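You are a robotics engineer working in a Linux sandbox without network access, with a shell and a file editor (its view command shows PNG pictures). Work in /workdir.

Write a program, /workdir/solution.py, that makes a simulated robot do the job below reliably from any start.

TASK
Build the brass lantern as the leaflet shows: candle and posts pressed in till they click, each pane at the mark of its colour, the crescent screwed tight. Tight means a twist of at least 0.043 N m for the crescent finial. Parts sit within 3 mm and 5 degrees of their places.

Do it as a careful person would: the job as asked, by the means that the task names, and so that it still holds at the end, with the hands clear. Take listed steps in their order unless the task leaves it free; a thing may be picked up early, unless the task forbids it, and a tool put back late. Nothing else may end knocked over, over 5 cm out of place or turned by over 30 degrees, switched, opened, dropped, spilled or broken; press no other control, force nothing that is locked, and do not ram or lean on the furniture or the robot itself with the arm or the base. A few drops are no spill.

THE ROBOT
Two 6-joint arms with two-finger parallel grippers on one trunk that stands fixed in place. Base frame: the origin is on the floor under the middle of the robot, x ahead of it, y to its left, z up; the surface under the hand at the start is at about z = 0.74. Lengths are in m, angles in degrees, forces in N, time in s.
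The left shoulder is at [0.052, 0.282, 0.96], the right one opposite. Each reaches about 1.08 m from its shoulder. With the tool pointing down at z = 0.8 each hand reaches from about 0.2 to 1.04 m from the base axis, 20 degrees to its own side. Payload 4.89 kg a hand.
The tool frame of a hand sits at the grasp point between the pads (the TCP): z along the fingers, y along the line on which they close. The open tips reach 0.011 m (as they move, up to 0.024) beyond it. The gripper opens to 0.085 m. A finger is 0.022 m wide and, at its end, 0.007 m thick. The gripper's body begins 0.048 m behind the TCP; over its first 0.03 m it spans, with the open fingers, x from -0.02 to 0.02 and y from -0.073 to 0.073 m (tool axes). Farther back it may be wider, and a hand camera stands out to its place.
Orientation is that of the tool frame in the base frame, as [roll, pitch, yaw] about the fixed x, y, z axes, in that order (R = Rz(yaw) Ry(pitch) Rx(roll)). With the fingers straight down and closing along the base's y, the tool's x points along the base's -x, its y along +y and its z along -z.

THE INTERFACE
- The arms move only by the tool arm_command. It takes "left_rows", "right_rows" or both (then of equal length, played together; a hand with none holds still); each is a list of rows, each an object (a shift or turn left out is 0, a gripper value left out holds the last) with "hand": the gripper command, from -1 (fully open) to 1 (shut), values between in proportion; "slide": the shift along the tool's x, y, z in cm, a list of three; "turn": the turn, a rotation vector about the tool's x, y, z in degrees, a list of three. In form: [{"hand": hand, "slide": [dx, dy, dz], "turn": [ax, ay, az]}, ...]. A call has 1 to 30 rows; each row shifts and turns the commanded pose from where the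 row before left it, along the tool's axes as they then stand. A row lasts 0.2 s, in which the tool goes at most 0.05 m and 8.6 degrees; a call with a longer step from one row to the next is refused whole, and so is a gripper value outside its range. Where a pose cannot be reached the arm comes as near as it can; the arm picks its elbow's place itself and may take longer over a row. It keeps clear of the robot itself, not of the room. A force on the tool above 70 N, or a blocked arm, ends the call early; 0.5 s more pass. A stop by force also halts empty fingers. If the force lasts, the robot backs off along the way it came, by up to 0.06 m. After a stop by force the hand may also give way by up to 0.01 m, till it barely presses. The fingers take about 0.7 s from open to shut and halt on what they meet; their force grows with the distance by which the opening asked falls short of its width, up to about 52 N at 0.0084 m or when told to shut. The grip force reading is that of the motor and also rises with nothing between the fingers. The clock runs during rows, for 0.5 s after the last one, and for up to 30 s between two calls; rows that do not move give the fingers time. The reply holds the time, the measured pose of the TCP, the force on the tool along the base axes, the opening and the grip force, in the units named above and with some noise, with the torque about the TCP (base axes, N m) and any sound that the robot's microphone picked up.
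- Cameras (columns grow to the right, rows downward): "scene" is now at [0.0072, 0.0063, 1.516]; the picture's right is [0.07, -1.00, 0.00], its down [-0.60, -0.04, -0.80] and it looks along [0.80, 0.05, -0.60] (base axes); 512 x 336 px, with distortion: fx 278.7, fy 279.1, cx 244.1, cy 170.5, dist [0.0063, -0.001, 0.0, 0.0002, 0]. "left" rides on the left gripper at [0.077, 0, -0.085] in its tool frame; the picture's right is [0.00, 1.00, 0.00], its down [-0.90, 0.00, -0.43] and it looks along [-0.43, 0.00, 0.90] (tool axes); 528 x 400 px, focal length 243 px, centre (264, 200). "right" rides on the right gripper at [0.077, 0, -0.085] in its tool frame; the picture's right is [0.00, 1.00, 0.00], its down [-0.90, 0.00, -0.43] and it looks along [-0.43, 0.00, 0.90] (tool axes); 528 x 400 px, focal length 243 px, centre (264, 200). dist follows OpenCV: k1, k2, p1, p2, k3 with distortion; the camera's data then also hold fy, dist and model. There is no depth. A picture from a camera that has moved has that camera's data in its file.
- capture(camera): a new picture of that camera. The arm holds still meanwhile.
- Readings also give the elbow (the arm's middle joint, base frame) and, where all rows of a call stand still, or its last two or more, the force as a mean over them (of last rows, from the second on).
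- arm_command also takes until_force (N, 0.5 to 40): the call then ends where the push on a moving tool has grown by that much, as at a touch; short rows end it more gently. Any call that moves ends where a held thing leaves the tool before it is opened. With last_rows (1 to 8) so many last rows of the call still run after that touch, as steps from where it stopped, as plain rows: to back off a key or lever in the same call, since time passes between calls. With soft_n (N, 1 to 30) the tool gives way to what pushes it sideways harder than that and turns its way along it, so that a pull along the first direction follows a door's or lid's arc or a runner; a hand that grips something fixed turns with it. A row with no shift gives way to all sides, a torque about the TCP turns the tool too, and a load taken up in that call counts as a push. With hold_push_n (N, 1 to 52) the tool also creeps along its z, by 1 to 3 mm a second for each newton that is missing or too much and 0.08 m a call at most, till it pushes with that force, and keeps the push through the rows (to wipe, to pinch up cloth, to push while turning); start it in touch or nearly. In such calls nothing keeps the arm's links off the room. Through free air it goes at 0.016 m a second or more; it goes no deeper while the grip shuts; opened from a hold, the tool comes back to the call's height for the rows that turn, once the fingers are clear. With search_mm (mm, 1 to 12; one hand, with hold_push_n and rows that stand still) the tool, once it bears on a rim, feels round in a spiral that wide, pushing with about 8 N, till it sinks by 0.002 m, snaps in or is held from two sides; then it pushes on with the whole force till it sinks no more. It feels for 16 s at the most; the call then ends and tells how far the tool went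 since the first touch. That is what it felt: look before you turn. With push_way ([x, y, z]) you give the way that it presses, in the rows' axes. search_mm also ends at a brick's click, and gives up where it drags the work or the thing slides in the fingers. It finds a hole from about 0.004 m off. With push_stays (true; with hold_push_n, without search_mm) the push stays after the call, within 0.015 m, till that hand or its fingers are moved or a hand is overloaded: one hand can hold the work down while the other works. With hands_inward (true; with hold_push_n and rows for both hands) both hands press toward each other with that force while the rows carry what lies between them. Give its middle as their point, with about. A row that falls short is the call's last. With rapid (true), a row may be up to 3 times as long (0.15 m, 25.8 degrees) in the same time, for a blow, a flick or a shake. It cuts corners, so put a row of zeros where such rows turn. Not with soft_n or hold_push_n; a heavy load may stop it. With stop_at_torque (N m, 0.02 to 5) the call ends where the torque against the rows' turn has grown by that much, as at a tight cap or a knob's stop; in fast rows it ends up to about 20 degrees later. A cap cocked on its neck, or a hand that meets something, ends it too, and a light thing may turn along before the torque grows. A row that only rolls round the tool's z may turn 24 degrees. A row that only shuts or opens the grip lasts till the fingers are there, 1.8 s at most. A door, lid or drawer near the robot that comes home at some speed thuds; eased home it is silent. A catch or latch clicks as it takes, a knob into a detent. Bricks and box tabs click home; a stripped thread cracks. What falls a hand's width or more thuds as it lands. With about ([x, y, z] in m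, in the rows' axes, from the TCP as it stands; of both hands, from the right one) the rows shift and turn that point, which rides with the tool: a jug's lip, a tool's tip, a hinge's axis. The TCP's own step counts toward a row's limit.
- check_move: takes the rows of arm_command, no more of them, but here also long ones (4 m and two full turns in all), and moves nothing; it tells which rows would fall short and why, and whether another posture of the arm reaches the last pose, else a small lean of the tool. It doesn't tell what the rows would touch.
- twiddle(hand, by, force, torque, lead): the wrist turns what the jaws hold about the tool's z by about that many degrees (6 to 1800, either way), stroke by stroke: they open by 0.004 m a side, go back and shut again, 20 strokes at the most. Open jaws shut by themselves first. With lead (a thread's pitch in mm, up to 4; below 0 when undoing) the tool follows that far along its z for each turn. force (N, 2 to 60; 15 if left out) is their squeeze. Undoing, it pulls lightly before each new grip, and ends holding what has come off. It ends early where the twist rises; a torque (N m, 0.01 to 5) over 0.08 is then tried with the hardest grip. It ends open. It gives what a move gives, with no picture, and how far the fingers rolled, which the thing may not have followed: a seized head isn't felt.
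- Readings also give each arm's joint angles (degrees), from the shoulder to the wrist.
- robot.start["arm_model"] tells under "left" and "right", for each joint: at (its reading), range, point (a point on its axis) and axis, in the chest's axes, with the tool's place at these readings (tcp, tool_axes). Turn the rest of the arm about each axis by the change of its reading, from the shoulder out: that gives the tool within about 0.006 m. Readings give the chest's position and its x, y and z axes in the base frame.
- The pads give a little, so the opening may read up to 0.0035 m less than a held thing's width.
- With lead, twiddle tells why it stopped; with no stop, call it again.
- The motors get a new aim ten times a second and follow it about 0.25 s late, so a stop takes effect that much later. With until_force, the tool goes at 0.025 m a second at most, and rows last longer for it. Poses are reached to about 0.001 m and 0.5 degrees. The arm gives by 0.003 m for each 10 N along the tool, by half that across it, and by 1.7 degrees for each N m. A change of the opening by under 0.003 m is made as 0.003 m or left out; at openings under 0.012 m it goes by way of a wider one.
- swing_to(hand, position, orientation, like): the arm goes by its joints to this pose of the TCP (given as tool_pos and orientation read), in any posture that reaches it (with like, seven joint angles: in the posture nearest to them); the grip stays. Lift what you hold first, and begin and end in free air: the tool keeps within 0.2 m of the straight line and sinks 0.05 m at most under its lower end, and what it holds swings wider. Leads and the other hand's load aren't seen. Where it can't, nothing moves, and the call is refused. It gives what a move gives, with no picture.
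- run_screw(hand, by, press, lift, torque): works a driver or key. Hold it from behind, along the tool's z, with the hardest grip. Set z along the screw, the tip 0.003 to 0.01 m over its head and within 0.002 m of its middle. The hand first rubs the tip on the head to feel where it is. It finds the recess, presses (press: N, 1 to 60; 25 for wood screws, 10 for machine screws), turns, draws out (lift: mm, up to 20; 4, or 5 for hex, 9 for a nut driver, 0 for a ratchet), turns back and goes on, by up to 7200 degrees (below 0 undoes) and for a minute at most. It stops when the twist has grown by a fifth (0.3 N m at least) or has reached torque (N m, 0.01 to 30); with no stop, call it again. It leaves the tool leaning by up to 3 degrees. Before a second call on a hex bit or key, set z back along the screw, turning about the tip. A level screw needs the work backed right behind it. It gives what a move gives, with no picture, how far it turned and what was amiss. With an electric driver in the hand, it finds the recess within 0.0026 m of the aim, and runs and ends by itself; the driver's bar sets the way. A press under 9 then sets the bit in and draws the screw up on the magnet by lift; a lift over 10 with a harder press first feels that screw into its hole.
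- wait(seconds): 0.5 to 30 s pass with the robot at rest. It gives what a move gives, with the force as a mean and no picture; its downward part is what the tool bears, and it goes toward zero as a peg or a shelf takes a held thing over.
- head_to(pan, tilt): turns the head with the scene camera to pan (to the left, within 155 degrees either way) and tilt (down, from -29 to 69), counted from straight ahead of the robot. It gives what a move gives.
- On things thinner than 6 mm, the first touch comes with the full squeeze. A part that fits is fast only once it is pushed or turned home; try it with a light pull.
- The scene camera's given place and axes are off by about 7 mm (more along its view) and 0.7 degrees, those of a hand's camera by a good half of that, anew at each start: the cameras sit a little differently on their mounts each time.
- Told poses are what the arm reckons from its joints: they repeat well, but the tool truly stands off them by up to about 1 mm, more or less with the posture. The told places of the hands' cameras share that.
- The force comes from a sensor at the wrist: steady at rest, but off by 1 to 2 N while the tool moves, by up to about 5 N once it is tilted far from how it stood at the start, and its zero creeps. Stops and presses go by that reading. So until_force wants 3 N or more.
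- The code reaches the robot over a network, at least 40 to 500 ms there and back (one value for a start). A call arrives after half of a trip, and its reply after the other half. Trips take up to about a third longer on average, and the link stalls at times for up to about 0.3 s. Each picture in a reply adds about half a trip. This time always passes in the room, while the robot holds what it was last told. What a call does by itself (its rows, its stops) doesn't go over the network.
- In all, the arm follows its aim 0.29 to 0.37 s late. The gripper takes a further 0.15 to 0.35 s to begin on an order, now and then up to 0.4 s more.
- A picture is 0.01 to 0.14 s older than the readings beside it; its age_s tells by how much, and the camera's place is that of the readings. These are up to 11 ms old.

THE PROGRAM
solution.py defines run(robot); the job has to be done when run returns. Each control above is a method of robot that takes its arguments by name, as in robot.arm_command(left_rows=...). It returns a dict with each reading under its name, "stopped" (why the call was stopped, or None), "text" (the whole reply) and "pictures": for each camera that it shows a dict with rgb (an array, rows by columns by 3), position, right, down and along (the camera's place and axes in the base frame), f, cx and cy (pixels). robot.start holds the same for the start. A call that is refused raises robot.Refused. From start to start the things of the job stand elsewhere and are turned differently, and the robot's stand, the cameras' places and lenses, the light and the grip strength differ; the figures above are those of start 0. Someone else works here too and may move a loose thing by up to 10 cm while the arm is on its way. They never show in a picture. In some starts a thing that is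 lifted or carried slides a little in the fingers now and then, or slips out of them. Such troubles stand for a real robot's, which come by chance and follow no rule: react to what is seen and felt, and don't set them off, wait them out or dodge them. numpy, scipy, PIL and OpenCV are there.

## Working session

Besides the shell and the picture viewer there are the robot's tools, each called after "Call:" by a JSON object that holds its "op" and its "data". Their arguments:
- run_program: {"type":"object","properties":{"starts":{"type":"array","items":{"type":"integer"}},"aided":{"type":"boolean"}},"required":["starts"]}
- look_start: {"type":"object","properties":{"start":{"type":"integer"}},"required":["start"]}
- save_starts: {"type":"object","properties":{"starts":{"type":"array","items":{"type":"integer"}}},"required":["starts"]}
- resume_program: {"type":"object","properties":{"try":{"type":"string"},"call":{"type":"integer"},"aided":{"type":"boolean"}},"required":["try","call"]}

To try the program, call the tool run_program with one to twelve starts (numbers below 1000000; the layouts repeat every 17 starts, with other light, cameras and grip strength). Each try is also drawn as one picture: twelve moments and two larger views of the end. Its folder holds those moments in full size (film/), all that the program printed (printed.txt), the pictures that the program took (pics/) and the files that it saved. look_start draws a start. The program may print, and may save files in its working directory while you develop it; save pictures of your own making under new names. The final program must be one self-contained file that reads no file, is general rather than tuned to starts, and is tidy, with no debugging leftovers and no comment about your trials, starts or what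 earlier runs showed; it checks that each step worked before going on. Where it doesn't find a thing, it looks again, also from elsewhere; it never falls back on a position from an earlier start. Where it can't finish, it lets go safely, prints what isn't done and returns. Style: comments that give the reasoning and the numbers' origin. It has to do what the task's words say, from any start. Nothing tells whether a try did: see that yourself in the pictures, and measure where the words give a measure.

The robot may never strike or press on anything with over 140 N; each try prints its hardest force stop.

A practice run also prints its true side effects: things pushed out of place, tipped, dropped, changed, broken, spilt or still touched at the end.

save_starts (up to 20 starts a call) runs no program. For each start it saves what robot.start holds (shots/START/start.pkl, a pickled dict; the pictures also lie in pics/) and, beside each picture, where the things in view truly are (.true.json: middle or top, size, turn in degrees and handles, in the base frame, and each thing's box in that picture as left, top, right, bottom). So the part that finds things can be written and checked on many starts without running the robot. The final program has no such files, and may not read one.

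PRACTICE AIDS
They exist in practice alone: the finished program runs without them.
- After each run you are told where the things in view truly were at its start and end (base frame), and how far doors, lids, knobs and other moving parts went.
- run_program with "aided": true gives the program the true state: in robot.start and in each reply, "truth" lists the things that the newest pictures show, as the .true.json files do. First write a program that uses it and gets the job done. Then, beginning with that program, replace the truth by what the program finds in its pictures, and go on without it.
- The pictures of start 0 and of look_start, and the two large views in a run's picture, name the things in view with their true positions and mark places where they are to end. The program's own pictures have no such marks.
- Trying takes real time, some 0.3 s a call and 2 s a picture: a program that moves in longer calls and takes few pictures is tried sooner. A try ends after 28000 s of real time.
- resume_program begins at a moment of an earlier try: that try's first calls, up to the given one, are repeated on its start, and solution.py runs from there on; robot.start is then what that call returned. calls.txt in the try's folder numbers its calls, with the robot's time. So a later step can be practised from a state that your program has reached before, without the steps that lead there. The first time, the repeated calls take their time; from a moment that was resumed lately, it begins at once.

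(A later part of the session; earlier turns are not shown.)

```bash
cd /workdir; wc -l src/*.py; ls runs | tail -15; cat dev/build.py
```

```text
   277 src/a_shapes.py
   111 src/b_robot.py
   452 src/c_vision.py
   305 src/d_cell.py
   230 src/e_finder.py
   242 src/f_hands.py
   343 src/g_job.py
  1960 total
024_start65
024_start67
024_start70
025_start71
025_start72
025_start73
025_start74
025_start75
025_start76
025_start77
025_start79
025_start80
025_start81
025_start83
025_start84
import glob,os,sys
D=os.path.dirname(os.path.dirname(os.path.abspath(__file__)))
def source(): return ''.join(open(f).read() for f in sorted(glob.glob(D+'/src/*.py')))
def load():
    import types
    open(D+'/dev/sol.py','w').write(source())
    sys.path.insert(0,D+'/dev'); import sol; return sol
if __name__=='__main__':
    s=source()
    for f in sys.argv[1:]: s+='\n\n'+open(f).read()
    open(D+'/solution.py','w').write(s); compile(s,'solution.py','exec')
```

```bash
cd /workdir; cat src/a_shapes.py src/b_robot.py
```

```text
"""Builds the brass lantern in the leaflet's order: base, candle, posts, panes, crown, dome, crescent.

The parts are known as simple solids. The hand cameras find them on the green table and measure
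them again before every grip and every insertion. The base is first set where both hands reach it
from straight above; one hand then works while the other lends its camera from the side.

Lengths are in m (the solids in mm), angles in degrees, forces in N. A pose is a 4 x 4 matrix.
"""
import heapq
from contextlib import suppress
from functools import lru_cache
from itertools import product

import cv2
import numpy as np
from numpy.linalg import inv as inverse
from scipy.spatial import ConvexHull, cKDTree
from scipy.spatial.distance import cdist
from scipy.spatial.transform import Rotation

MM = 0.001
TABLE = 0.74  # height of the table top, from the task
UP = np.array([0.0, 0.0, 1.0])


class Trouble(Exception):
    """A step did not work out; the text says which and how."""


class Lost(Trouble):
    """A thing is nowhere on the table, so there is no use in trying again."""


# ---------------------------------------------------------------------------------------------
# Poses
# ---------------------------------------------------------------------------------------------

def pose(place=(0, 0, 0), axes=np.eye(3)):
    matrix = np.eye(4)
    matrix[:3, :3], matrix[:3, 3] = axes, place
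    return matrix


def shift(x=0.0, y=0.0, z=0.0):
    return pose((x, y, z))


def turn(axis, degrees):
    i, j = {"x": (1, 2), "y": (2, 0), "z": (0, 1)}[axis]
    matrix = np.eye(4)
    matrix[i, i] = matrix[j, j] = np.cos(np.radians(degrees))
    matrix[j, i] = np.sin(np.radians(degrees))
    matrix[i, j] = -matrix[j, i]
    return matrix


def carry(frame, points):
    """Points given in a frame, seen from outside it."""
    return np.asarray(points) @ frame[:3, :3].T + frame[:3, 3]


def nudged(frame, step):
    """The frame shifted by step[:3] and turned by step[3:] (radians), in its own axes."""
    return frame @ pose(step[:3], Rotation.from_rotvec(step[3:]).as_matrix())


def step_between(start, end):
    """The step that nudges start onto end."""
    relative = inverse(start) @ end
    return np.r_[relative[:3, 3], Rotation.from_matrix(relative[:3, :3]).as_rotvec()]


def apart(start, end):
    """Distance and angle between two poses."""
    step = step_between(start, end)
    return np.linalg.norm(step[:3]), np.degrees(np.linalg.norm(step[3:]))


def yaw_of(frame):
    return np.degrees(np.arctan2(frame[1, 0], frame[0, 0]))


def lean_of(frame):
    return np.degrees(np.arccos(np.clip(frame[2, 2], -1, 1)))


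def on_table(x, y, yaw):
    return shift(x, y, TABLE) @ turn("z", yaw)


DOWN = turn("y", 180)  # the tool straight down, its camera on the robot's side


# ---------------------------------------------------------------------------------------------
# The parts as unions of convex pieces. Sizes in mm, measured in close pictures and by the jaws.
# A part's frame sits in the middle of its foot with z up; hexagons have a corner on x.
# ---------------------------------------------------------------------------------------------

STUFFS = ("cloth", "brass", "wood", "white", "red", "green", "blue", "colour")
CLOTH, BRASS, WOOD, WHITE, RED, GREEN, BLUE, COLOUR = range(len(STUFFS))
CORNER = 1 / np.cos(np.radians(30))  # a hexagon's corner radius over its apothem


def block(stuff, xs, ys, zs, yaw=0):
    return [(stuff, carry(turn("z", yaw), [(x, y, z) for x in xs for y in ys for z in zs]))]


def lathe(stuff, profile, sides=16):
    """A convex (radius, height) profile turned about z."""
    angles = np.arange(sides) * 2 * np.pi / sides
    return [(stuff, np.array([(r * np.cos(a), r * np.sin(a), z) for r, z in profile for a in angles]))]


def hexagon(stuff, profile):
    return lathe(stuff, [(apothem * CORNER, z) for apothem, z in profile], 6)


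def ring(stuff, radii, zs, sides):
    angles = np.arange(sides + 1) * 2 * np.pi / sides
    return [(stuff, np.array([(r * np.cos(a), r * np.sin(a), z) for r in radii for z in zs for a in angles[k:k + 2]]))
            for k in range(sides)]


class Shape:
    """Convex pieces, arranged for casting rays, finding outlines and keeping clear."""

    def __init__(self, pieces):
        self.stuffs = np.array([stuff for stuff, _ in pieces])
        planes, edges, self.edge_piece, skin, centres = [], [], [], [], []
        for index, (_, corners) in enumerate(pieces):
            hull = ConvexHull(corners * MM)
            normals = hull.equations[:, :3]
            planes.append(hull.equations[np.unique(hull.equations.round(5), axis=0, return_index=True)[1]])
            for i, triangle in enumerate(hull.simplices):
                skin.append(self._dotted(hull.points[triangle]))
                centres.append(np.broadcast_to(hull.points.mean(0), skin[-1].shape))
                for k, j in enumerate(hull.neighbors[i]):
                    if i < j and normals[i] @ normals[j] < 0.9999:
                        edges.append([*hull.points[np.delete(triangle, k)], normals[i], normals[j]])
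                        self.edge_piece.append(index)
        self.planes = np.vstack(planes)
        self.first_plane = np.cumsum([0] + [len(p) for p in planes[:-1]])
        self.edges, self.edge_piece = np.array(edges), np.array(self.edge_piece)
        self.pieces = [corners * MM for _, corners in pieces]
        self.corners = np.vstack(self.pieces)
        self.middle = (self.corners.min(0) + self.corners.max(0)) / 2
        self.radius = np.linalg.norm(self.corners - self.middle, axis=1).max()
        skin, centres = np.vstack(skin), np.vstack(centres)
        fine, coarse = (np.unique((skin / (mm * MM)).round(), axis=0, return_index=True)[1] for mm in (3, 7))
        self.skin, self.coarse_skin = skin[fine], skin[coarse]
        self.core = 0.6 * skin[coarse] + 0.4 * centres[coarse]  # points well inside

    @staticmethod
    def _dotted(triangle):
        """Points about 3 mm apart on a triangle."""
        n = int(np.linalg.norm(triangle - np.roll(triangle, 1, 0), axis=1).max() / (3 * MM)) + 1
        i, j = np.triu_indices(n + 1)
        return np.c_[i, j - i, n - j] / n @ triangle

    def cast(self, origin, rays):
        """Where each ray first meets the shape (in ray lengths; inf if never), and which stuff."""
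        depth, stuff = np.full(len(rays), np.inf), np.full(len(rays), -1)
        toward = self.middle - origin
        near = toward @ toward - (rays @ toward) ** 2 / (rays ** 2).sum(1) < self.radius ** 2
        if near.any():
            slope = rays[near] @ self.planes[:, :3].T + 1e-12
            cross = -(self.planes[:, :3] @ origin + self.planes[:, 3]) / slope
            enter = np.maximum.reduceat(np.where(slope < 0, cross, -np.inf), self.first_plane, 1)
            leave = np.minimum.reduceat(np.where(slope > 0, cross, np.inf), self.first_plane, 1)
            enter[(enter > leave) | (enter < 0)] = np.inf
            depth[near], stuff[near] = enter.min(1), self.stuffs[enter.argmin(1)]
        return depth, stuff


SOCKET_RADIUS, SLOT_RADIUS = 58 * MM, 50.2 * MM


@lru_cache(None)
def base_shape(marks=(COLOUR,) * 6):
    pieces = hexagon(BRASS, [(68.9, 0), (68.9, 4.5), (65.7, 10)]) + hexagon(BRASS, [(43, 6), (43, 12)])
    pieces += ring(BRASS, (42.5 * CORNER, 65.7 * CORNER), (8, 27.9), 6) + ring(BRASS, (18.7, 22.5), (12, 22), 12)
    for side, stuff in enumerate(marks):
        pieces += block(stuff, (56.9, 63.8), (-17, 17), (27.8, 28), 30 + 60 * side)
        pieces += block(stuff, (65.6, 65.8), (-17, 17), (14, 24), 30 + 60 * side)
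    return Shape(pieces)


@lru_cache(None)
def pane_shape(stuff=COLOUR):
    return Shape(block(BRASS, (-20.4, 20.4), (-2.2, 2.2), (0, 99.5)) + block(stuff, (-17.4, 17.4), (-2.25, 2.25), (3, 96.4)))


def crescent_pieces():
    """Between a circle of 16.5 mm round z = 37.5 and one of 12.5 mm round z = 42, which meet in the horns."""
    outer, inner = np.radians(np.linspace(-133, 133, 13)), np.radians(np.linspace(-112, 112, 13))
    rims = np.stack([np.c_[16.5 * np.sin(outer), 37.5 - 16.5 * np.cos(outer)],
                     np.c_[12.5 * np.sin(inner), 42 - 12.5 * np.cos(inner)]], 1)
    return [(BRASS, np.array([(x, y, z) for x, z in rims[k:k + 2].reshape(4, 2) for y in (-2, 2)])) for k in range(12)]


CANDLE = Shape(lathe(WHITE, [(18, 0), (18, 45)], 20) + lathe(BRASS, [(2, 45), (4.5, 51), (0.5, 63)], 8))
POST = Shape(lathe(BRASS, [(4, 0), (4, 14)], 12) + lathe(BRASS, [(5.3, 14), (5.3, 98)], 12)
             + lathe(BRASS, [(6.7, 14), (6.7, 16), (5.3, 19)], 12) + lathe(BRASS, [(5.3, 51), (6.4, 56), (5.3, 61)], 12)
             + lathe(BRASS, [(5.3, 93), (6.8, 96), (6.8, 98.5)], 12) + lathe(BRASS, [(2.9, 98), (2.9, 106), (0.7, 113)], 12))
CROWN = Shape(ring(BRASS, (36 * CORNER, 62 * CORNER), (5, 14), 6) + ring(BRASS, (58 * CORNER, 62 * CORNER), (0, 5), 6))
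DOME = Shape(hexagon(BRASS, [(35, 0), (35, 7.5)]) + hexagon(BRASS, [(43, 7.5), (43, 11.5)])
             + lathe(BRASS, [(35, 11.5), (39, 19), (40, 27), (37, 36), (28, 46), (11, 57)], 24)
             + lathe(BRASS, [(10.4, 55), (10.4, 74)]) + lathe(BRASS, [(2.5, 74), (2.5, 83)], 8))
FINIAL = Shape(lathe(BRASS, [(11.75, 0), (11.75, 12.5), (8.5, 16), (3, 18)]) + lathe(BRASS, [(2.8, 17), (2.8, 22)], 8)
               + crescent_pieces())
POST_RACK = Shape(block(WOOD, (-80, 80), (-50, 50), (0, 23.5)))
PANE_RACK = Shape(block(WOOD, (-100, 100), (-55, 55), (0, 26)))
# Where the parts stand in their racks.
POST_HOLES = [shift(x * MM, y * MM, 10 * MM) for y in (-28, 28) for x in (-55, 0, 55)]
PANE_GROOVES = [shift(x * MM, y * MM, 8 * MM) for y in (-32, 32) for x in (-65, 0, 65)]


def resting(shape, tipped):
    """The pose of a shape that lies tipped like this, its middle over the origin."""
    x, y, _ = carry(tipped, shape.middle)
    return shift(-x, -y, -carry(tipped, shape.corners)[:, 2].min()) @ tipped


class Kind:
    """How a sort of thing rests, is gripped and goes in. Lengths in mm.

    period     the turn about z after which it is the same again; ROUND if any turn will do
    rests      the ways in which it can lie on the table
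    top_grip   (point between the pads, level of the fingertips, width there, room for each finger, steepest tilt)
    side_grip  for one that lies: (distances along its axis, the best first; width there)
    depth      how far it sinks into its place
    aside      how far outside that place it is held up to the cameras, so that the cloth shows behind it
    press      for one that clicks: (level of its upper shoulder, opening at which the fingertips bear on that)"""

    def __init__(self, name, shape, period, rests=(np.eye(4),), top_grip=None, side_grip=None, depth=0, aside=0, press=None):
        self.name, self.shape, self.period = name, shape, period
        self.rests = [resting(shape, tipped) for tipped in rests]
        self.top_grip, self.side_grip, self.press = top_grip, side_grip, press
        self.depth, self.aside = depth * MM, aside * MM


ROUND = 30  # steps in which a free turn is tried
KINDS = {kind.name: kind for kind in [
    Kind("base", base_shape(), 60, top_grip=((0, 0, 19), 13.3, 44.8, 4.8, 16)),  # by the candle's cup
    Kind("post rack", POST_RACK, 180),
    Kind("pane rack", PANE_RACK, 180),
    Kind("crown", CROWN, 60, top_grip=((0, 49, 10), 2, 26, 8, 36), depth=15),
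    Kind("dome", DOME, 60, top_grip=((0, 0, 68), 58.5, 20.8, 9, 36), depth=8, aside=125),
    Kind("candle", CANDLE, ROUND, (turn("y", 90), np.eye(4)), ((0, 0, 35), 25, 36, 7, 12), ([11], 36), 13, 100, (45, 15)),
    Kind("finial", FINIAL, ROUND, (turn("x", -102),), ((0, 0, 28), 21, 4, 10, 0), ([4], 23.5), 11, 80),
    Kind("post", POST, ROUND, (turn("y", 90),), ((0, 0, 96), 70, 13.4, 8, 36), ([35, 56, 78, 18, 95], 12.7), 14, 60, (98.5, 7)),
    Kind("pane", pane_shape(), 180, (turn("x", 90), turn("y", 90)), ((0, 0, 90), 72, 4.4, 7, 24), ([35, 48, 15, 62, 78, 92], 40.8), 16, 50)]}


class Thing:
    """A part or rack and where it is believed to be."""

    def __init__(self, kind, frame=np.eye(4), on=None, berths=()):
        self.kind, self.name, self.frame = KINDS[kind], kind, frame
        self.shape, self.period, self.colour = self.kind.shape, self.kind.period, None
        self.on = on  # the rack or base that it stands in
        self.berths = [(on, berth) for berth in berths]  # where in a rack or the base it can stand
        self.doubted = False  # whether it has to be looked for
        self.home = self.clicked = False  # whether it was felt to go into its place, and heard to click

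    @property
    def middle(self):
        return carry(self.frame, self.shape.middle)

    def laid(self, up=UP):
        """The pose in which it would lie or stand on the table, with that side on top which now faces a direction."""
        spins = range(0, 360, 5 if self.period == ROUND else self.period)
        tops = [(self.frame @ turn("z", spin))[:3, :3] @ rest[2, :3] for rest, spin in product(self.kind.rests, spins)]
        top = max(tops + [self.frame[:3, 2]], key=lambda top: top @ up)
        heading = np.degrees(np.arctan2(top[1], top[0]))
        tip = turn("z", heading) @ turn("y", -np.degrees(np.arccos(np.clip(top[2], -1, 1)))) @ turn("z", -heading)
        return shift(*self.middle[:2], TABLE) @ resting(self.shape, tip @ self.frame)


# ---------------------------------------------------------------------------------------------
# The arms as geometry. Link lengths and joint ranges are those of robot.start["arm_model"].
# ---------------------------------------------------------------------------------------------

UPPER_ARM, FOREARM, WRIST_OFFSET, WRIST_LINK, TOOL_LENGTH = 0.425, 0.392, 0.134, 0.1, 0.2418
# Narrower than the joints' ranges: short of the stretched elbow and of the wrist's singular line.
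JOINT_LOW = np.array([-60, -60, 12, -55, 20, -170])
JOINT_HIGH = np.array([70, 105, 150, 200, 160, 170])
FULL_OPENING = 0.085


def shoulder(side):
    """side is 1 for the right arm and -1 for the left."""
    return np.array([0.06, -0.42 * side, 0.96])


def joints_for(side, tool):
    """The joint angles for a tool pose with the elbow up; the elbow comes out stretched if it is too far."""
    along = tool[:3, 2]
    wrist = tool[:3, 3] - TOOL_LENGTH * along - shoulder(side)
    heading = np.arctan2(wrist[1], wrist[0]) - side * np.arcsin(min(1, WRIST_OFFSET / np.hypot(*wrist[:2])))
    ahead = np.array([np.cos(heading), np.sin(heading), 0])
    across = np.array([-ahead[1], ahead[0], 0])
    link = np.array([-along[2] * across[1], along[2] * across[0], along @ ahead])
    link /= np.linalg.norm(link) + 1e-12
    out, up = (wrist - WRIST_LINK * link) @ ahead, wrist[2] - WRIST_LINK * link[2]
    bend = (out ** 2 + up ** 2 - UPPER_ARM ** 2 - FOREARM ** 2) / (2 * UPPER_ARM * FOREARM)
    elbow = np.arccos(np.clip(bend, -1, 1))
    lift = np.arctan2(out, up) - np.arctan2(FOREARM * np.sin(elbow), UPPER_ARM + FOREARM * np.cos(elbow))
    return np.degrees([side * heading, lift, elbow, lift + elbow + np.arctan2(link[2], link @ ahead),
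                       np.arccos(np.clip(side * along @ across, -1, 1)),
                       side * np.arctan2(link @ tool[:3, 1], -link @ tool[:3, 0])])


def within_reach(joints):
    return bool(np.all(joints > JOINT_LOW) and np.all(joints < JOINT_HIGH))


def skeleton(side, joints):
    """The tool's pose and the arm's links, each as (one end, other end, radius)."""
    heading, lift, elbow, pitch, swing, roll = np.radians(joints) * [side, 1, 1, 1, 1, side]
    ahead = np.array([np.cos(heading), np.sin(heading), 0])
    across = np.array([-ahead[1], ahead[0], 0])
    inward = side * across
    bend = shoulder(side) + UPPER_ARM * (np.sin(lift) * ahead + np.cos(lift) * UP)
    end = bend + FOREARM * (np.sin(lift + elbow) * ahead + np.cos(lift + elbow) * UP)
    slope = pitch - lift - elbow
    link = np.cos(slope) * ahead + np.sin(slope) * UP
    knuckle = end + WRIST_OFFSET * inward
    wrist = knuckle + WRIST_LINK * link
    along = np.cos(swing) * inward + np.sin(swing) * (np.sin(slope) * ahead - np.cos(slope) * UP)
    x = -np.cos(roll) * link - np.sin(roll) * np.cross(along, link)
    tool = pose(wrist + TOOL_LENGTH * along, np.c_[x, np.cross(along, x), along])
    # The radii and the housings that stand out past the joints are judged from pictures of the arm.
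    return tool, [(shoulder(side) + 0.138 * inward, bend + 0.138 * inward, 0.06),
                  (bend + 0.16 * inward, bend, 0.062), (bend, end, 0.045),
                  (end - 0.025 * inward, knuckle, 0.045), (knuckle - 0.025 * link, wrist, 0.045),
                  (wrist - 0.025 * along, wrist + 0.11 * along, 0.043)]


def tip_reach(opening):
    """How far the fingertips stand beyond the TCP: they swing forward as the jaws shut (felt on the table)."""
    return np.interp(opening, [0.01, 0.036, 0.06, 0.085], [0.0244, 0.0229, 0.0187, 0.0106])


def packed(xs, ys, zs, radius):
    """Balls (x, y, z, radius) that fill a box."""
    rows = [np.linspace(min(ends) + radius, max(ends) - radius, int(np.ceil(np.ptp(ends) / radius / 1.2 - 0.66)))
            for ends in (xs, ys, zs)]
    return [(x, y, z, radius) for x in rows[0] for y in rows[1] for z in rows[2]]


@lru_cache(None)
def gripper_balls(opening_mm):
    """The gripper in its tool frame: the task's sizes, completed from pictures of one hand by the other."""
    tip, pad = tip_reach(opening_mm * MM) / MM, opening_mm / 2
    finger = packed((-11, 11), (pad, pad + 7), (tip - 38, tip), 3.5)
    finger += [(x, y, tip, 0) for x in (-11, 11) for y in (pad, pad + 7)]
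    finger += packed((-11, 11), (pad + 4, pad + 13), (tip - 38, tip - 6.5), 4.5)
    finger += packed((-19, 19), (pad, pad + 30), (-60, tip - 37), 8)
    finger += packed((-20, 20), (25, 66 + 0.085 * opening_mm), (-100, tip - 55), 12)
    balls = finger + [(x, -y, z, r) for x, y, z, r in finger] + packed((-20, 20), (-38, 38), (-95, -48), 13)
    balls += [(0, 0, -118, 40)] + packed((35, 102), (-22, 22), (-122, -86), 12) + packed((-60, -30), (-20, 20), (-127, -81), 12)
    return np.array(balls) * MM


def hand_balls(tool, opening):
    balls = gripper_balls(round(opening / MM))
    return np.c_[carry(tool, balls[:, :3]), balls[:, 3]]


def arm_balls(side, joints, opening):
    """The tool's pose and the whole arm as balls."""
    tool, links = skeleton(side, joints)
    balls = [hand_balls(tool, opening)]
    for start, end, radius in links:
        share = np.linspace(0, 1, int(np.linalg.norm(end - start) / 0.035) + 2)[:, None]
        balls.append(np.c_[start + share * (end - start), np.full(len(share), radius)])
    return tool, np.vstack(balls)


def gap_between(one, other, enough):
    """The least gap between two sets of balls, if it is under enough."""
    def near(balls, others):
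        low, high = (others[:, :3] - others[:, 3:]).min(0), (others[:, :3] + others[:, 3:]).max(0)
        return balls[np.all((balls[:, :3] + balls[:, 3:] > low - enough) & (balls[:, :3] - balls[:, 3:] < high + enough), 1)]

    one, other = near(one, other), near(other, one)
    return (cdist(one[:, :3], other[:, :3]) - one[:, 3:] - other[:, 3]).min(initial=enough)
```

```bash
cd /workdir; cat src/c_vision.py
```

```text
# ---------------------------------------------------------------------------------------------
# Seeing: colours, outlines, and fitting the solids to them
# ---------------------------------------------------------------------------------------------

FOCAL, CENTRE = 243.0, np.array([264.0, 200.0])  # the hand cameras, from the task
MOUNT = shift(0.077, 0, -0.085) @ turn("y", -25.5) @ turn("z", 90)  # camera axes: right, down, along


def ramp(value, none, full):
    return np.clip((value - none) / (full - none), 0, 1)


def hues(rgb):
    """Log ratios red to green and blue to green, which shade hardly changes. The 8 calms dark pixels."""
    logs = np.log(np.float32(rgb) + 8)
    return logs[..., 0] - logs[..., 1], logs[..., 2] - logs[..., 1]


class Eye:
    """What is particular to one hand camera: how it sits on the tool and its colour cast."""

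    def __init__(self, rgb):
        self.mount = MOUNT
        u, v = hues(rgb)
        cloth = (u + v < -0.25) & (u < -0.05) & (v < 0) & (rgb[..., 1] > 40)
        self.cloth_hue = (np.median(u[cloth]), np.median(v[cloth])) if cloth.mean() > 0.05 else (-0.22, -0.21)

    def true_hues(self, rgb):
        """Hues counted from the cloth's, which takes the colour cast out: grey then lies at (0.22, 0.2),
        wood near (0.5, -0.2), brass from (0.3, -0.2) to (0.7, -2)."""
        u, v = hues(rgb)
        return u - self.cloth_hue[0], v - self.cloth_hue[1]

    def likeness(self, rgb):
        """For each stuff and pixel, 0 to 1."""
        (u, v), light = self.true_hues(rgb), np.float32(rgb.max(-1))
        warm, lit = u - v, ramp(light, 25, 45)
        cloth = (ramp(abs(warm), 0.3, 0.15) * ramp(u + v, 0.36, 0.24) * ramp(u + v, -0.9, -0.6)
                 * ramp(light, 10, 22) * ramp(light, 215, 190))
        red = ramp(u + 0.4 * v, 0.5, 0.75) * lit
        green = ramp(u + v, -0.35, -0.6) * ramp(u, 0.15, -0.05) * lit
        blue = ramp(v, 0.3, 0.48) * lit
        yellow = ramp(warm, 0.25, 0.55) * ramp(u, -0.05, 0.15) * (1 - 0.8 * red)
        woody = ramp(u + 0.4 * v, 0.26, 0.36) * ramp(v, -1.2, -0.8)
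        brass = np.maximum(yellow * (1 - 0.7 * woody), 0.8 * ramp(light, 220, 245) * (1 - woody))  # it may glare white
        white = ramp(u, 0.1, 0.18) * ramp(warm, 0.8, 0.55) * ramp(light, 45, 80) * (1 - blue)
        return np.stack([cloth, brass, yellow * woody, white, red, green, blue, np.max([red, green, blue], 0)]).astype(np.float32)


def sample(image, pixels):
    """The image at fractional pixels (an array ... x 2 with two leading axes); 0 outside."""
    return cv2.remap(image, np.ascontiguousarray(pixels, np.float32), None, cv2.INTER_LINEAR)


def viewpoint(point, heading, tilt, distance):
    """The tool pose whose camera looks at a point; the tool is tilted from straight down toward the heading."""
    return (shift(*point) @ turn("z", heading) @ turn("y", -tilt) @ DOWN
            @ shift(*-carry(MOUNT, [0, 0, distance])))


class Sight:
    """What a camera would see from a tool pose, given the robot's bulk."""

    SIZE = np.array([528, 400])

    def __init__(self, eye, tool, balls):
        self.eye, self.tool, self.balls = eye, tool, balls
        self.robot_depth = self._robot_depth()

    @property
    def camera(self):
        return self.tool @ self.eye.mount

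    def _robot_depth(self):
        depth = np.full(self.SIZE[::-1], np.inf, np.float32)
        centres = carry(inverse(self.camera), self.balls[:, :3])
        for k in np.argsort(-centres[:, 2]):
            centre, radius = centres[k], self.balls[k, 3] + 1.5 * MM
            if centre[2] > 1.3 * radius:
                scale = FOCAL / centre[2]
                stretch = np.linalg.norm(centre) / centre[2]
                cv2.ellipse(depth, (tuple(centre[:2] * scale + CENTRE), (2 * radius * scale * stretch, 2 * radius * scale),
                                    np.degrees(np.arctan2(centre[1], centre[0]))), float(centre[2] - radius), -1)
        return depth

    def project(self, points, camera=None):
        """Pixels and depths of points in the base frame."""
        local = carry(inverse(self.camera if camera is None else camera), points)
        return local[..., :2] / np.maximum(local[..., 2:], 1e-3) * FOCAL + CENTRE, local[..., 2]

    def shows(self, pixels, depth, border=4):
        """Whether points lie in the picture and in front of the robot."""
        index = np.clip(pixels, 0, self.SIZE - 1).astype(int)
        inside = np.all((pixels > border) & (pixels < self.SIZE - 1 - border), -1) & (depth > 0.05)
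        return inside & (self.robot_depth[index[..., 1], index[..., 0]] > depth)

    def uncovered(self, things):
        """A mask of the pixels that none of the things takes up."""
        mask = np.ones(self.SIZE[::-1], np.uint8)
        for thing in things:
            for corners in thing.shape.pieces:
                pixels, depth = self.project(carry(thing.frame, corners))
                if depth.min() > 0.03:
                    cv2.fillConvexPoly(mask, cv2.convexHull(pixels.round().astype(np.int32)), 0)
        return mask

    def cast(self, things, pixels, camera=None):
        """Depth, stuff and index of the first of the things at each pixel."""
        camera = self.camera if camera is None else camera
        rays = np.c_[(pixels - CENTRE) / FOCAL, np.ones(len(pixels))]
        depth, stuff, owner = np.full(len(rays), np.inf), np.full(len(rays), CLOTH), np.full(len(rays), -1)
        for index, thing in enumerate(things):
            local = inverse(thing.frame) @ camera
            hit, hit_stuff = thing.shape.cast(local[:3, 3], rays @ local[:3, :3].T)
            first = hit < depth
            depth[first], stuff[first], owner[first] = hit[first], hit_stuff[first], index
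        return depth, stuff, owner


class View(Sight):
    """A sight with its picture."""

    def __init__(self, eye, tool, balls, rgb):
        super().__init__(eye, tool, balls)
        self.rgb = cv2.GaussianBlur(np.uint8(rgb), (0, 0), 0.6)

    def rgb_at(self, points, things=()):
        """The colours at those points that the robot and the things don't hide."""
        pixels, depth = self.project(points)
        seen = self.shows(pixels, depth) & (self.cast(things, pixels)[0] > depth - 6 * MM) & (depth < 0.55)
        index = pixels[seen].round().astype(int)
        return self.rgb[index[:, 1], index[:, 0]]

    def belies(self, thing):
        """Whether bare cloth shows where the thing should be."""
        cloth = self.eye.likeness(self.rgb_at(carry(thing.frame, thing.shape.core)))[CLOTH]
        return len(cloth) > 0.5 * len(thing.shape.core) and cloth.mean() > 0.45


class Outline:
    """Points on a thing's edges at which this view should show a change of stuff."""

    def __init__(self, view, camera, thing, things):
        shape, local = thing.shape, inverse(thing.frame) @ camera
        start, end, one, other = shape.edges.transpose(1, 0, 2)
        facing = [((local[:3, 3] - start) * normal).sum(1) > 0 for normal in (one, other)]
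        rim = facing[0] != facing[1]
        start, end, outward, stuff = start[rim], end[rim], (one + other)[rim], shape.stuffs[shape.edge_piece[rim]]

        def project(points):
            return view.project(points, local)

        # One point to every 3 pixels; the golden ratio spreads the remainders over short edges.
        lengths = np.minimum(np.linalg.norm(project(end)[0] - project(start)[0], axis=1), 300)
        counts = (lengths / 3 + np.arange(len(lengths)) * 0.618 % 1).astype(int)
        edge = np.repeat(np.arange(len(counts)), counts)
        share = (np.arange(len(edge)) - (np.cumsum(counts) - counts)[edge] + 0.5) / counts[edge]
        points = start[edge] + share[:, None] * (end - start)[edge]
        pixels, depth = project(points)
        run = project(points + 0.01 * (end - start)[edge])[0] - pixels
        normals = run[:, ::-1] * [1, -1] / (np.linalg.norm(run, axis=1, keepdims=True) + 1e-12)
        normals *= np.sign(((project(points + 1e-4 * outward[edge])[0] - pixels) * normals).sum(1))[:, None]
        keep = view.shows(pixels + 2 * normals, depth) & view.shows(pixels - 2 * normals, depth)
        points, pixels, depth, normals, stuff = points[keep], pixels[keep], depth[keep], normals[keep], stuff[edge][keep]
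        probes = np.vstack([pixels + offset * normals for offset in (-1.2, 0.3, 1.8)])
        hit, hit_stuff, owner = (a.reshape(3, -1) for a in view.cast(things, probes, camera))
        keep = ((owner[0] == things.index(thing)) & (hit_stuff[0] == stuff) & (hit[1] > depth - 3 * MM)
                & (hit_stuff[1] != stuff) & (hit_stuff[2] != stuff) & (hit[2] > depth - 12 * MM))
        self.thing, self.points, self.pixels, self.normals = thing, points[keep], pixels[keep], normals[keep]
        self.inside, self.outside = stuff[keep], hit_stuff[2][keep]

    def slopes(self, camera, pivot):
        """Where the points show now, and how they move along their normals with a step of the pivot or the camera."""
        world = carry(self.thing.frame, self.points)
        local = carry(inverse(camera), world)
        slope = FOCAL / local[:, 2:] * np.c_[self.normals, -(self.normals * local[:, :2]).sum(1) / local[:, 2]]
        own = slope @ camera[:3, :3].T @ pivot[:3, :3]
        return (local[:, :2] / local[:, 2:] * FOCAL + CENTRE, np.c_[own, np.cross(carry(inverse(pivot), world), own)],
                -np.c_[slope, np.cross(local, slope)])

    def scan(self, view, span):
        """Along each point's normal: offsets (pixels), the colour change there, and how well it suits the edge."""
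        offsets = np.arange(-span - 1.5, span + 1.6, 0.5)
        pixels = self.pixels[:, None] + offsets[:, None] * self.normals[:, None]
        rgb, rows = sample(view.rgb, pixels), np.arange(len(pixels))
        like, light = view.eye.likeness(rgb), rgb.mean(-1)
        tone = rgb - 0.8 * light[..., None]  # shiny brass is full of light and dark bands, so mostly the colour counts
        inside, outside = like[self.inside, rows], like[self.outside, rows]
        outside = np.maximum(outside, 0.6 * (1 - inside))  # the room, the robot or a shadow may lie behind
        change = np.linalg.norm(tone[:, 5:-1] - tone[:, 1:-5], axis=-1)
        contrast = np.tanh(change / (0.3 * light[:, 3:-3] + 10))
        return offsets[3:-3], change, contrast * (0.15 + 0.85 * inside[:, :-6]) * (0.15 + 0.85 * outside[:, 6:])


def best_slide(scans, normals, span):
    """The shift in the picture that lays the most points on suitable edges."""
    offsets, suit = scans[0][0], np.vstack([scan[2] for scan in scans])
    steps = np.arange(-int(span), int(span) + 1)
    slides = np.array([(a, b) for a in steps for b in steps if np.hypot(a, b) <= span])
    index = ((slides @ normals.T - offsets[0]) * 2).round().astype(int).clip(0, len(offsets) - 1)
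    score = suit[np.arange(len(normals)), index].sum(1)
    return slides[np.argmax(score * (1 - 0.2 * (slides ** 2).sum(1) / span ** 2))]


def pick_edges(scan, expected, width):
    """The best edge near the expected offset for each point, to a fraction of a pixel, and its weight."""
    offsets, change, suit = scan
    best = (suit * np.exp(-0.5 * ((offsets - expected[:, None]) / width) ** 2)).argmax(1)
    near = change * (abs(offsets - offsets[best][:, None]) < 1.6)
    peak = np.maximum(near - 0.6 * near.max(1, keepdims=True), 0) + 1e-9 * (near > 0)
    return peak @ offsets / (peak.sum(1) + 1e-12), ramp(suit[np.arange(len(best)), best], 0.12, 0.5)


class Guess:
    """Things that move as one, and by how much they may be off: mm along and degrees about the axes of a pivot."""

    def __init__(self, things, spread, pivot=None):
        self.things, self.frames = things, [thing.frame for thing in things]
        self.pivot = shift(*things[0].middle) if pivot is None else pivot
        self.spread = np.r_[np.array(spread[:3]) * MM, np.radians(spread[3:])] + 1e-6
        self.points = 0  # after a fit: how many outline points should show,
        self.support = 0.0  # and which share of them lies on an edge

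    @property
    def merit(self):
        """For choosing between fits to the same views. A quarter of the points find some edge by chance."""
        return self.points * (self.support - 0.25)

    def place(self, step):
        move = nudged(self.pivot, step) @ inverse(self.pivot)
        for thing, frame in zip(self.things, self.frames):
            thing.frame = move @ frame

    def undo(self):
        self.place(np.zeros(6))


def fit(guesses, views, things, span=8, mount_spread=(0, 0), view_spread=None):
    """Moves the guesses until their outlines lie on the pictures' edges (robust least squares).

    span is how far off they may appear, in pixels. With mount_spread (mm, degrees) the cameras' seats are
    fitted too. view_spread gives for each view by how many mm its told pose may be off."""
    def spread(mm, degrees):
        return np.repeat([mm * MM, np.radians(degrees)], 3) + 1e-6

    eyes = list(dict.fromkeys(view.eye for view in views))
    mounts = [eye.mount for eye in eyes]
    view_spread = [0.5] * len(views) if view_spread is None else view_spread
    spreads = np.array([guess.spread for guess in guesses] + [spread(*mount_spread)] * len(eyes)
                       + [spread(mm, 0.1 * mm) for mm in view_spread])
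    steps = np.zeros_like(spreads)

    def camera(v):
        e = eyes.index(views[v].eye)
        return nudged(views[v].tool @ nudged(mounts[e], steps[len(guesses) + e]), steps[v - len(views)])

    for stage, width in enumerate((3, 2, 1.3, 1)):
        reach = span if stage == 0 else span / 2 if stage == 1 else 0
        matches = []
        for g, guess in enumerate(guesses):
            for v, view in enumerate(views):
                outlines = [Outline(view, camera(v), thing, things) for thing in guess.things]
                outlines = [outline for outline in outlines if len(outline.points)]
                if not outlines:
                    continue
                scans = [outline.scan(view, np.ceil(reach + 2 * width)) for outline in outlines]
                normals = np.vstack([outline.normals for outline in outlines])
                slide = best_slide(scans, normals, reach) if reach and len(normals) > 15 else np.zeros(2)
                for outline, scan in zip(outlines, scans):
                    offset, weight = pick_edges(scan, outline.normals @ slide, width)
                    matches.append((g, v, outline, outline.pixels + offset[:, None] * outline.normals, weight))
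        for softness in (4 * width, width, 0.6 * width, 0.6 * width):
            hessian = np.diag(spreads.ravel() ** -2.0)
            gradient = steps.ravel() * spreads.ravel() ** -2.0
            tally = np.zeros((len(guesses), 2))
            for g, v, outline, found, weight in matches:
                pixels, by_thing, by_camera = outline.slopes(camera(v), nudged(guesses[g].pivot, steps[g]))
                miss = ((pixels - found) * outline.normals).sum(1)
                jacobian = np.c_[by_thing, by_camera, by_camera]
                blocks = [g, len(guesses) + eyes.index(views[v].eye), len(steps) - len(views) + v]
                columns = (6 * np.array(blocks)[:, None] + np.arange(6)).ravel()
                trust = weight / (1 + (miss / softness) ** 2)  # one point counts as good to about a pixel
                hessian[np.ix_(columns, columns)] += jacobian.T @ (jacobian * trust[:, None])
                gradient[columns] += jacobian.T @ (miss * trust)
                tally[g] += len(miss), weight @ ramp(abs(miss), 1.8, 0.8)
            steps -= np.linalg.solve(hessian, gradient).reshape(-1, 6)
            for guess, step in zip(guesses, steps):
                guess.place(step)
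    for guess, (points, agreeing) in zip(guesses, tally):
        guess.points, guess.support = int(points), agreeing / max(points, 1)
    if mount_spread[0]:
        for e, eye in enumerate(eyes):
            eye.mount = nudged(mounts[e], steps[len(guesses) + e])


def evidence(sight, thing, things):
    """What a picture from here would tell of a thing's pose: its share of a fit's normal equations."""
    slopes = Outline(sight, sight.camera, thing, things).slopes(sight.camera, thing.frame)[1]
    return slopes.T @ slopes


def vagueness(known, thing):
    """By how many mm a thing's foot stays in doubt, given the sum of the evidence."""
    variance = np.diag(np.linalg.inv(known + np.diag(np.repeat([3 * MM, np.radians(4)], 3) ** -2.0)))
    rim = 0 if thing.period == ROUND else thing.shape.corners[:, 0].max()
    return np.sqrt(variance @ np.array([1, 1, 0.5, 0.03, 0.03, rim]) ** 2) / MM


class TableMap:
    """The views laid over the table at chosen heights. A surface looks alike in all views at its own height,
    and a place is empty if any view sees the cloth through it."""

    CELL, LAYER, PAD = 3 * MM, 8 * MM, 50
    XS, YS = np.arange(0.45, 1.3, CELL), np.arange(-0.78, 0.78, CELL)  # all that the arms can reach

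    def __init__(self, views, known):
        self.views, self.known, self.layers = views, known, {}
        self.free = [view.uncovered(known) for view in views]

    def layer(self, level):
        """Each stuff's mean likeness over the views, 0 to 255; for the cloth the greatest."""
        if level not in self.layers:
            points = np.stack(np.broadcast_arrays(self.XS[:, None], self.YS, TABLE + level * self.LAYER), -1)
            total, count = np.zeros((len(STUFFS), *points.shape[:2]), np.float32), 0
            for view, free in zip(self.views, self.free):
                pixels, depth = view.project(points)
                shown = view.shows(pixels, depth) & (depth < 0.65) & (sample(free, pixels) > 0)
                like = view.eye.likeness(sample(view.rgb, pixels)[shown])
                total[CLOTH, shown] = np.maximum(total[CLOTH, shown], like[CLOTH])
                total[1:, shown] += like[1:]
                count = count + shown
            total[1:] /= np.maximum(count, min(2, len(self.views)))
            self.layers[level] = np.pad(np.uint8(255 * total), ((0, 0), (self.PAD,) * 2, (self.PAD,) * 2))
        return self.layers[level]

    def bare(self):
        """The cells where cloth was seen."""
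        return self.layer(0)[CLOTH, self.PAD:-self.PAD, self.PAD:-self.PAD] > 127

    def distance_to_edge(self):
        """For each cell, how far it lies inside the table's edge."""
        cloth = cv2.morphologyEx(self.bare().astype(np.uint8), cv2.MORPH_OPEN, np.ones((9, 9)))
        top = cv2.fillConvexPoly(np.zeros_like(cloth), cv2.convexHull(cv2.findNonZero(cloth)), 1)
        return cv2.distanceTransform(np.pad(top, 1), cv2.DIST_L2, 5)[1:-1, 1:-1] * self.CELL

    def backdrop(self, things):
        """Points on a fence round all at the back that is neither cloth nor a part: the leaflet and the wall.
        The leaflet is an A3 card that leans back by 15 degrees or more."""
        other = ~self.bare() & (self.distance_to(things) > 0.03) & (self.XS[:, None] > 0.95)
        other = cv2.morphologyEx(other.astype(np.uint8), cv2.MORPH_OPEN, np.ones((15, 15)))
        i, j = np.nonzero(other > cv2.erode(other, np.ones((3, 3))))
        return np.vstack([np.c_[self.XS[i] + 0.27 * up, self.YS[j], np.full(len(i), TABLE + up)]
                          for up in np.arange(0, 0.3, 0.01)])

    @classmethod
    def cells(cls, points):
        """The indices of the cells nearest to some points."""
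        return tuple(((points[..., k] - axis[0]) / cls.CELL).round().astype(int).clip(0, len(axis) - 1)
                     for k, axis in enumerate((cls.XS, cls.YS)))

    @classmethod
    def distance_to(cls, things):
        """For each cell, how far it lies from the nearest of the things, seen from above."""
        free = np.ones((len(cls.XS), len(cls.YS)), np.uint8)
        for thing in things:
            free[cls.cells(carry(thing.frame, thing.shape.skin))] = 0
        return cv2.distanceTransform(free, cv2.DIST_L2, 5) * cls.CELL

    def search(self, layout, period):
        """The best few (score, pose on the table) for a layout, a list of (shape, pose over the table).
        period is the turn after which it looks the same."""
        def mean(stuff, points, yaw):
            """For each place, a stuff's mean likeness at points that lie thus from it."""
            total = np.zeros((len(self.XS), len(self.YS)), np.uint16)
            for i, j, level in (carry(turn("z", yaw), points) / [self.CELL, self.CELL, self.LAYER]).round().astype(int):
                total += self.layer(level)[stuff, i + self.PAD:, j + self.PAD:][:len(self.XS), :len(self.YS)]
            return np.float32(total) / 255 / len(points)

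        (faces, margin, core), yaws = self._probes(layout), np.arange(0, period, 6 if layout[0][0].radius > 0.04 else 12)
        # Its stuffs should show, cloth round it, and above all no cloth through it.
        scores = np.array([np.prod([mean(stuff, points, yaw) for stuff, points in faces.items()], 0) ** (1 / len(faces))
                           * mean(CLOTH, margin, yaw) * (1 - mean(CLOTH, core, yaw)) ** 6 for yaw in yaws])
        scores[:, self.distance_to(self.known) < 6 * MM] = 0
        peaks = []
        for _ in range(6):
            k, i, j = np.unravel_index(scores.argmax(), scores.shape)
            peaks.append((scores[k, i, j], on_table(self.XS[i], self.YS[j], yaws[k])))
            # The map tells a turn badly, so other turns at the same place stay in the running.
            alike = abs((yaws - yaws[k] + period / 2) % period - period / 2) < 17
            scores[alike, max(i - 8, 0):i + 9, max(j - 8, 0):j + 9] = 0
        return [(score, spot) for score, spot in peaks if score > max(0.1, 0.6 * peaks[0][0])]

    @staticmethod
    def _probes(layout):
        """Points of a layout: for each stuff some that show from above, some on the table round it, and some inside it."""
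        pick = np.random.default_rng(0)
        skin = np.vstack([carry(frame, shape.skin) for shape, frame in layout])
        points, stuffs = [], []
        for yaw in range(0, 360, 60):
            origin = carry(turn("z", yaw), [0.25, 0, 0.4])
            rays = pick.choice(skin, 300) - origin
            hits = [shape.cast(carry(inverse(frame), origin), rays @ frame[:3, :3]) for shape, frame in layout]
            depth, stuff = np.array(hits).transpose(1, 0, 2)
            first = (depth.argmin(0), np.arange(len(rays)))
            met = np.isfinite(depth[first])
            points.append(origin + rays[met] * depth[first][met, None])
            stuffs.append(stuff[first][met].astype(int))
        points, stuffs = np.vstack(points), np.concatenate(stuffs)
        faces = {stuff: pick.choice(points[stuffs == stuff], 50) for stuff in set(stuffs) if (stuffs == stuff).mean() > 0.02}
        around = pick.uniform(skin.min(0) - 0.015, skin.max(0) + 0.015, (4000, 3)) * [1, 1, 0]
        distance = cKDTree(skin[:, :2]).query(around[:, :2])[0]
        core = np.vstack([carry(frame, shape.core) for shape, frame in layout])
        return faces, around[(distance > 7 * MM) & (distance < 15 * MM)][:50], pick.choice(core, 50)


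def leaning_poses(thing, views, known):
    """A few poses, at any slant, in which a thing fills what shows its colours and isn't a known thing.
    They are drawn at random round the likeliest points in space, and the best are bred in ever finer steps."""
    signs, dice, core = [], np.random.default_rng(0), thing.shape.core
    for view in views:
        like = view.eye.likeness(view.rgb)
        telling = view.uncovered([other for other in known if WOOD not in other.shape.stuffs]) * np.isinf(view.robot_depth)
        signs.append((like[np.unique(thing.shape.stuffs)].max(0) - like[CLOTH] - 0.6 * like[WOOD]) * telling)

    def sign_at(points):
        total = np.zeros(points.shape[:2])
        for view, sign in zip(views, signs):
            pixels, depth = view.project(points)
            total += sample(sign, pixels) * (depth > 0.05) * (depth < 0.55)
        return np.where(points[..., 2] > TABLE - 2 * MM, total, -len(views))

    xs, ys = TableMap.XS[::2], TableMap.YS[::2]
    space = np.stack(np.broadcast_arrays(xs[:, None, None], ys[:, None], TABLE + np.arange(0.003, 0.13, 0.006)), -1)
    space = space.reshape(len(xs), -1, 3)
    seeds = space.reshape(-1, 3)[np.argsort(-sign_at(space), None)[:150]]
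    probes, turns = dice.choice(core, 60), Rotation.random(20000, dice)
    places = dice.choice(seeds, len(turns)) - turns.apply(dice.choice(core, len(turns)) - thing.shape.middle)
    for step in (6, 4, 3, 2, 1.5, 1):
        points = places[:, None] + (probes - thing.shape.middle) @ turns.as_matrix().transpose(0, 2, 1)
        best = np.argsort(-sign_at(points).mean(1))[:200]
        finds = [pose(places[k], turns[k].as_matrix()) @ shift(*-thing.shape.middle) for k in best]
        parents = np.repeat(best, 20)
        places = places[parents] + dice.normal(0, step * MM, (len(parents), 3))
        turns = Rotation.from_rotvec(dice.normal(0, step * MM / thing.shape.radius, (len(parents), 3))) * turns[parents]
    poses = []
    while finds and len(poses) < 4:
        poses.append(finds[0])
        filled = cKDTree(carry(finds[0], core))
        finds = [find for find in finds if filled.query(carry(find, probes))[0].max() > 0.012]
    return poses
```

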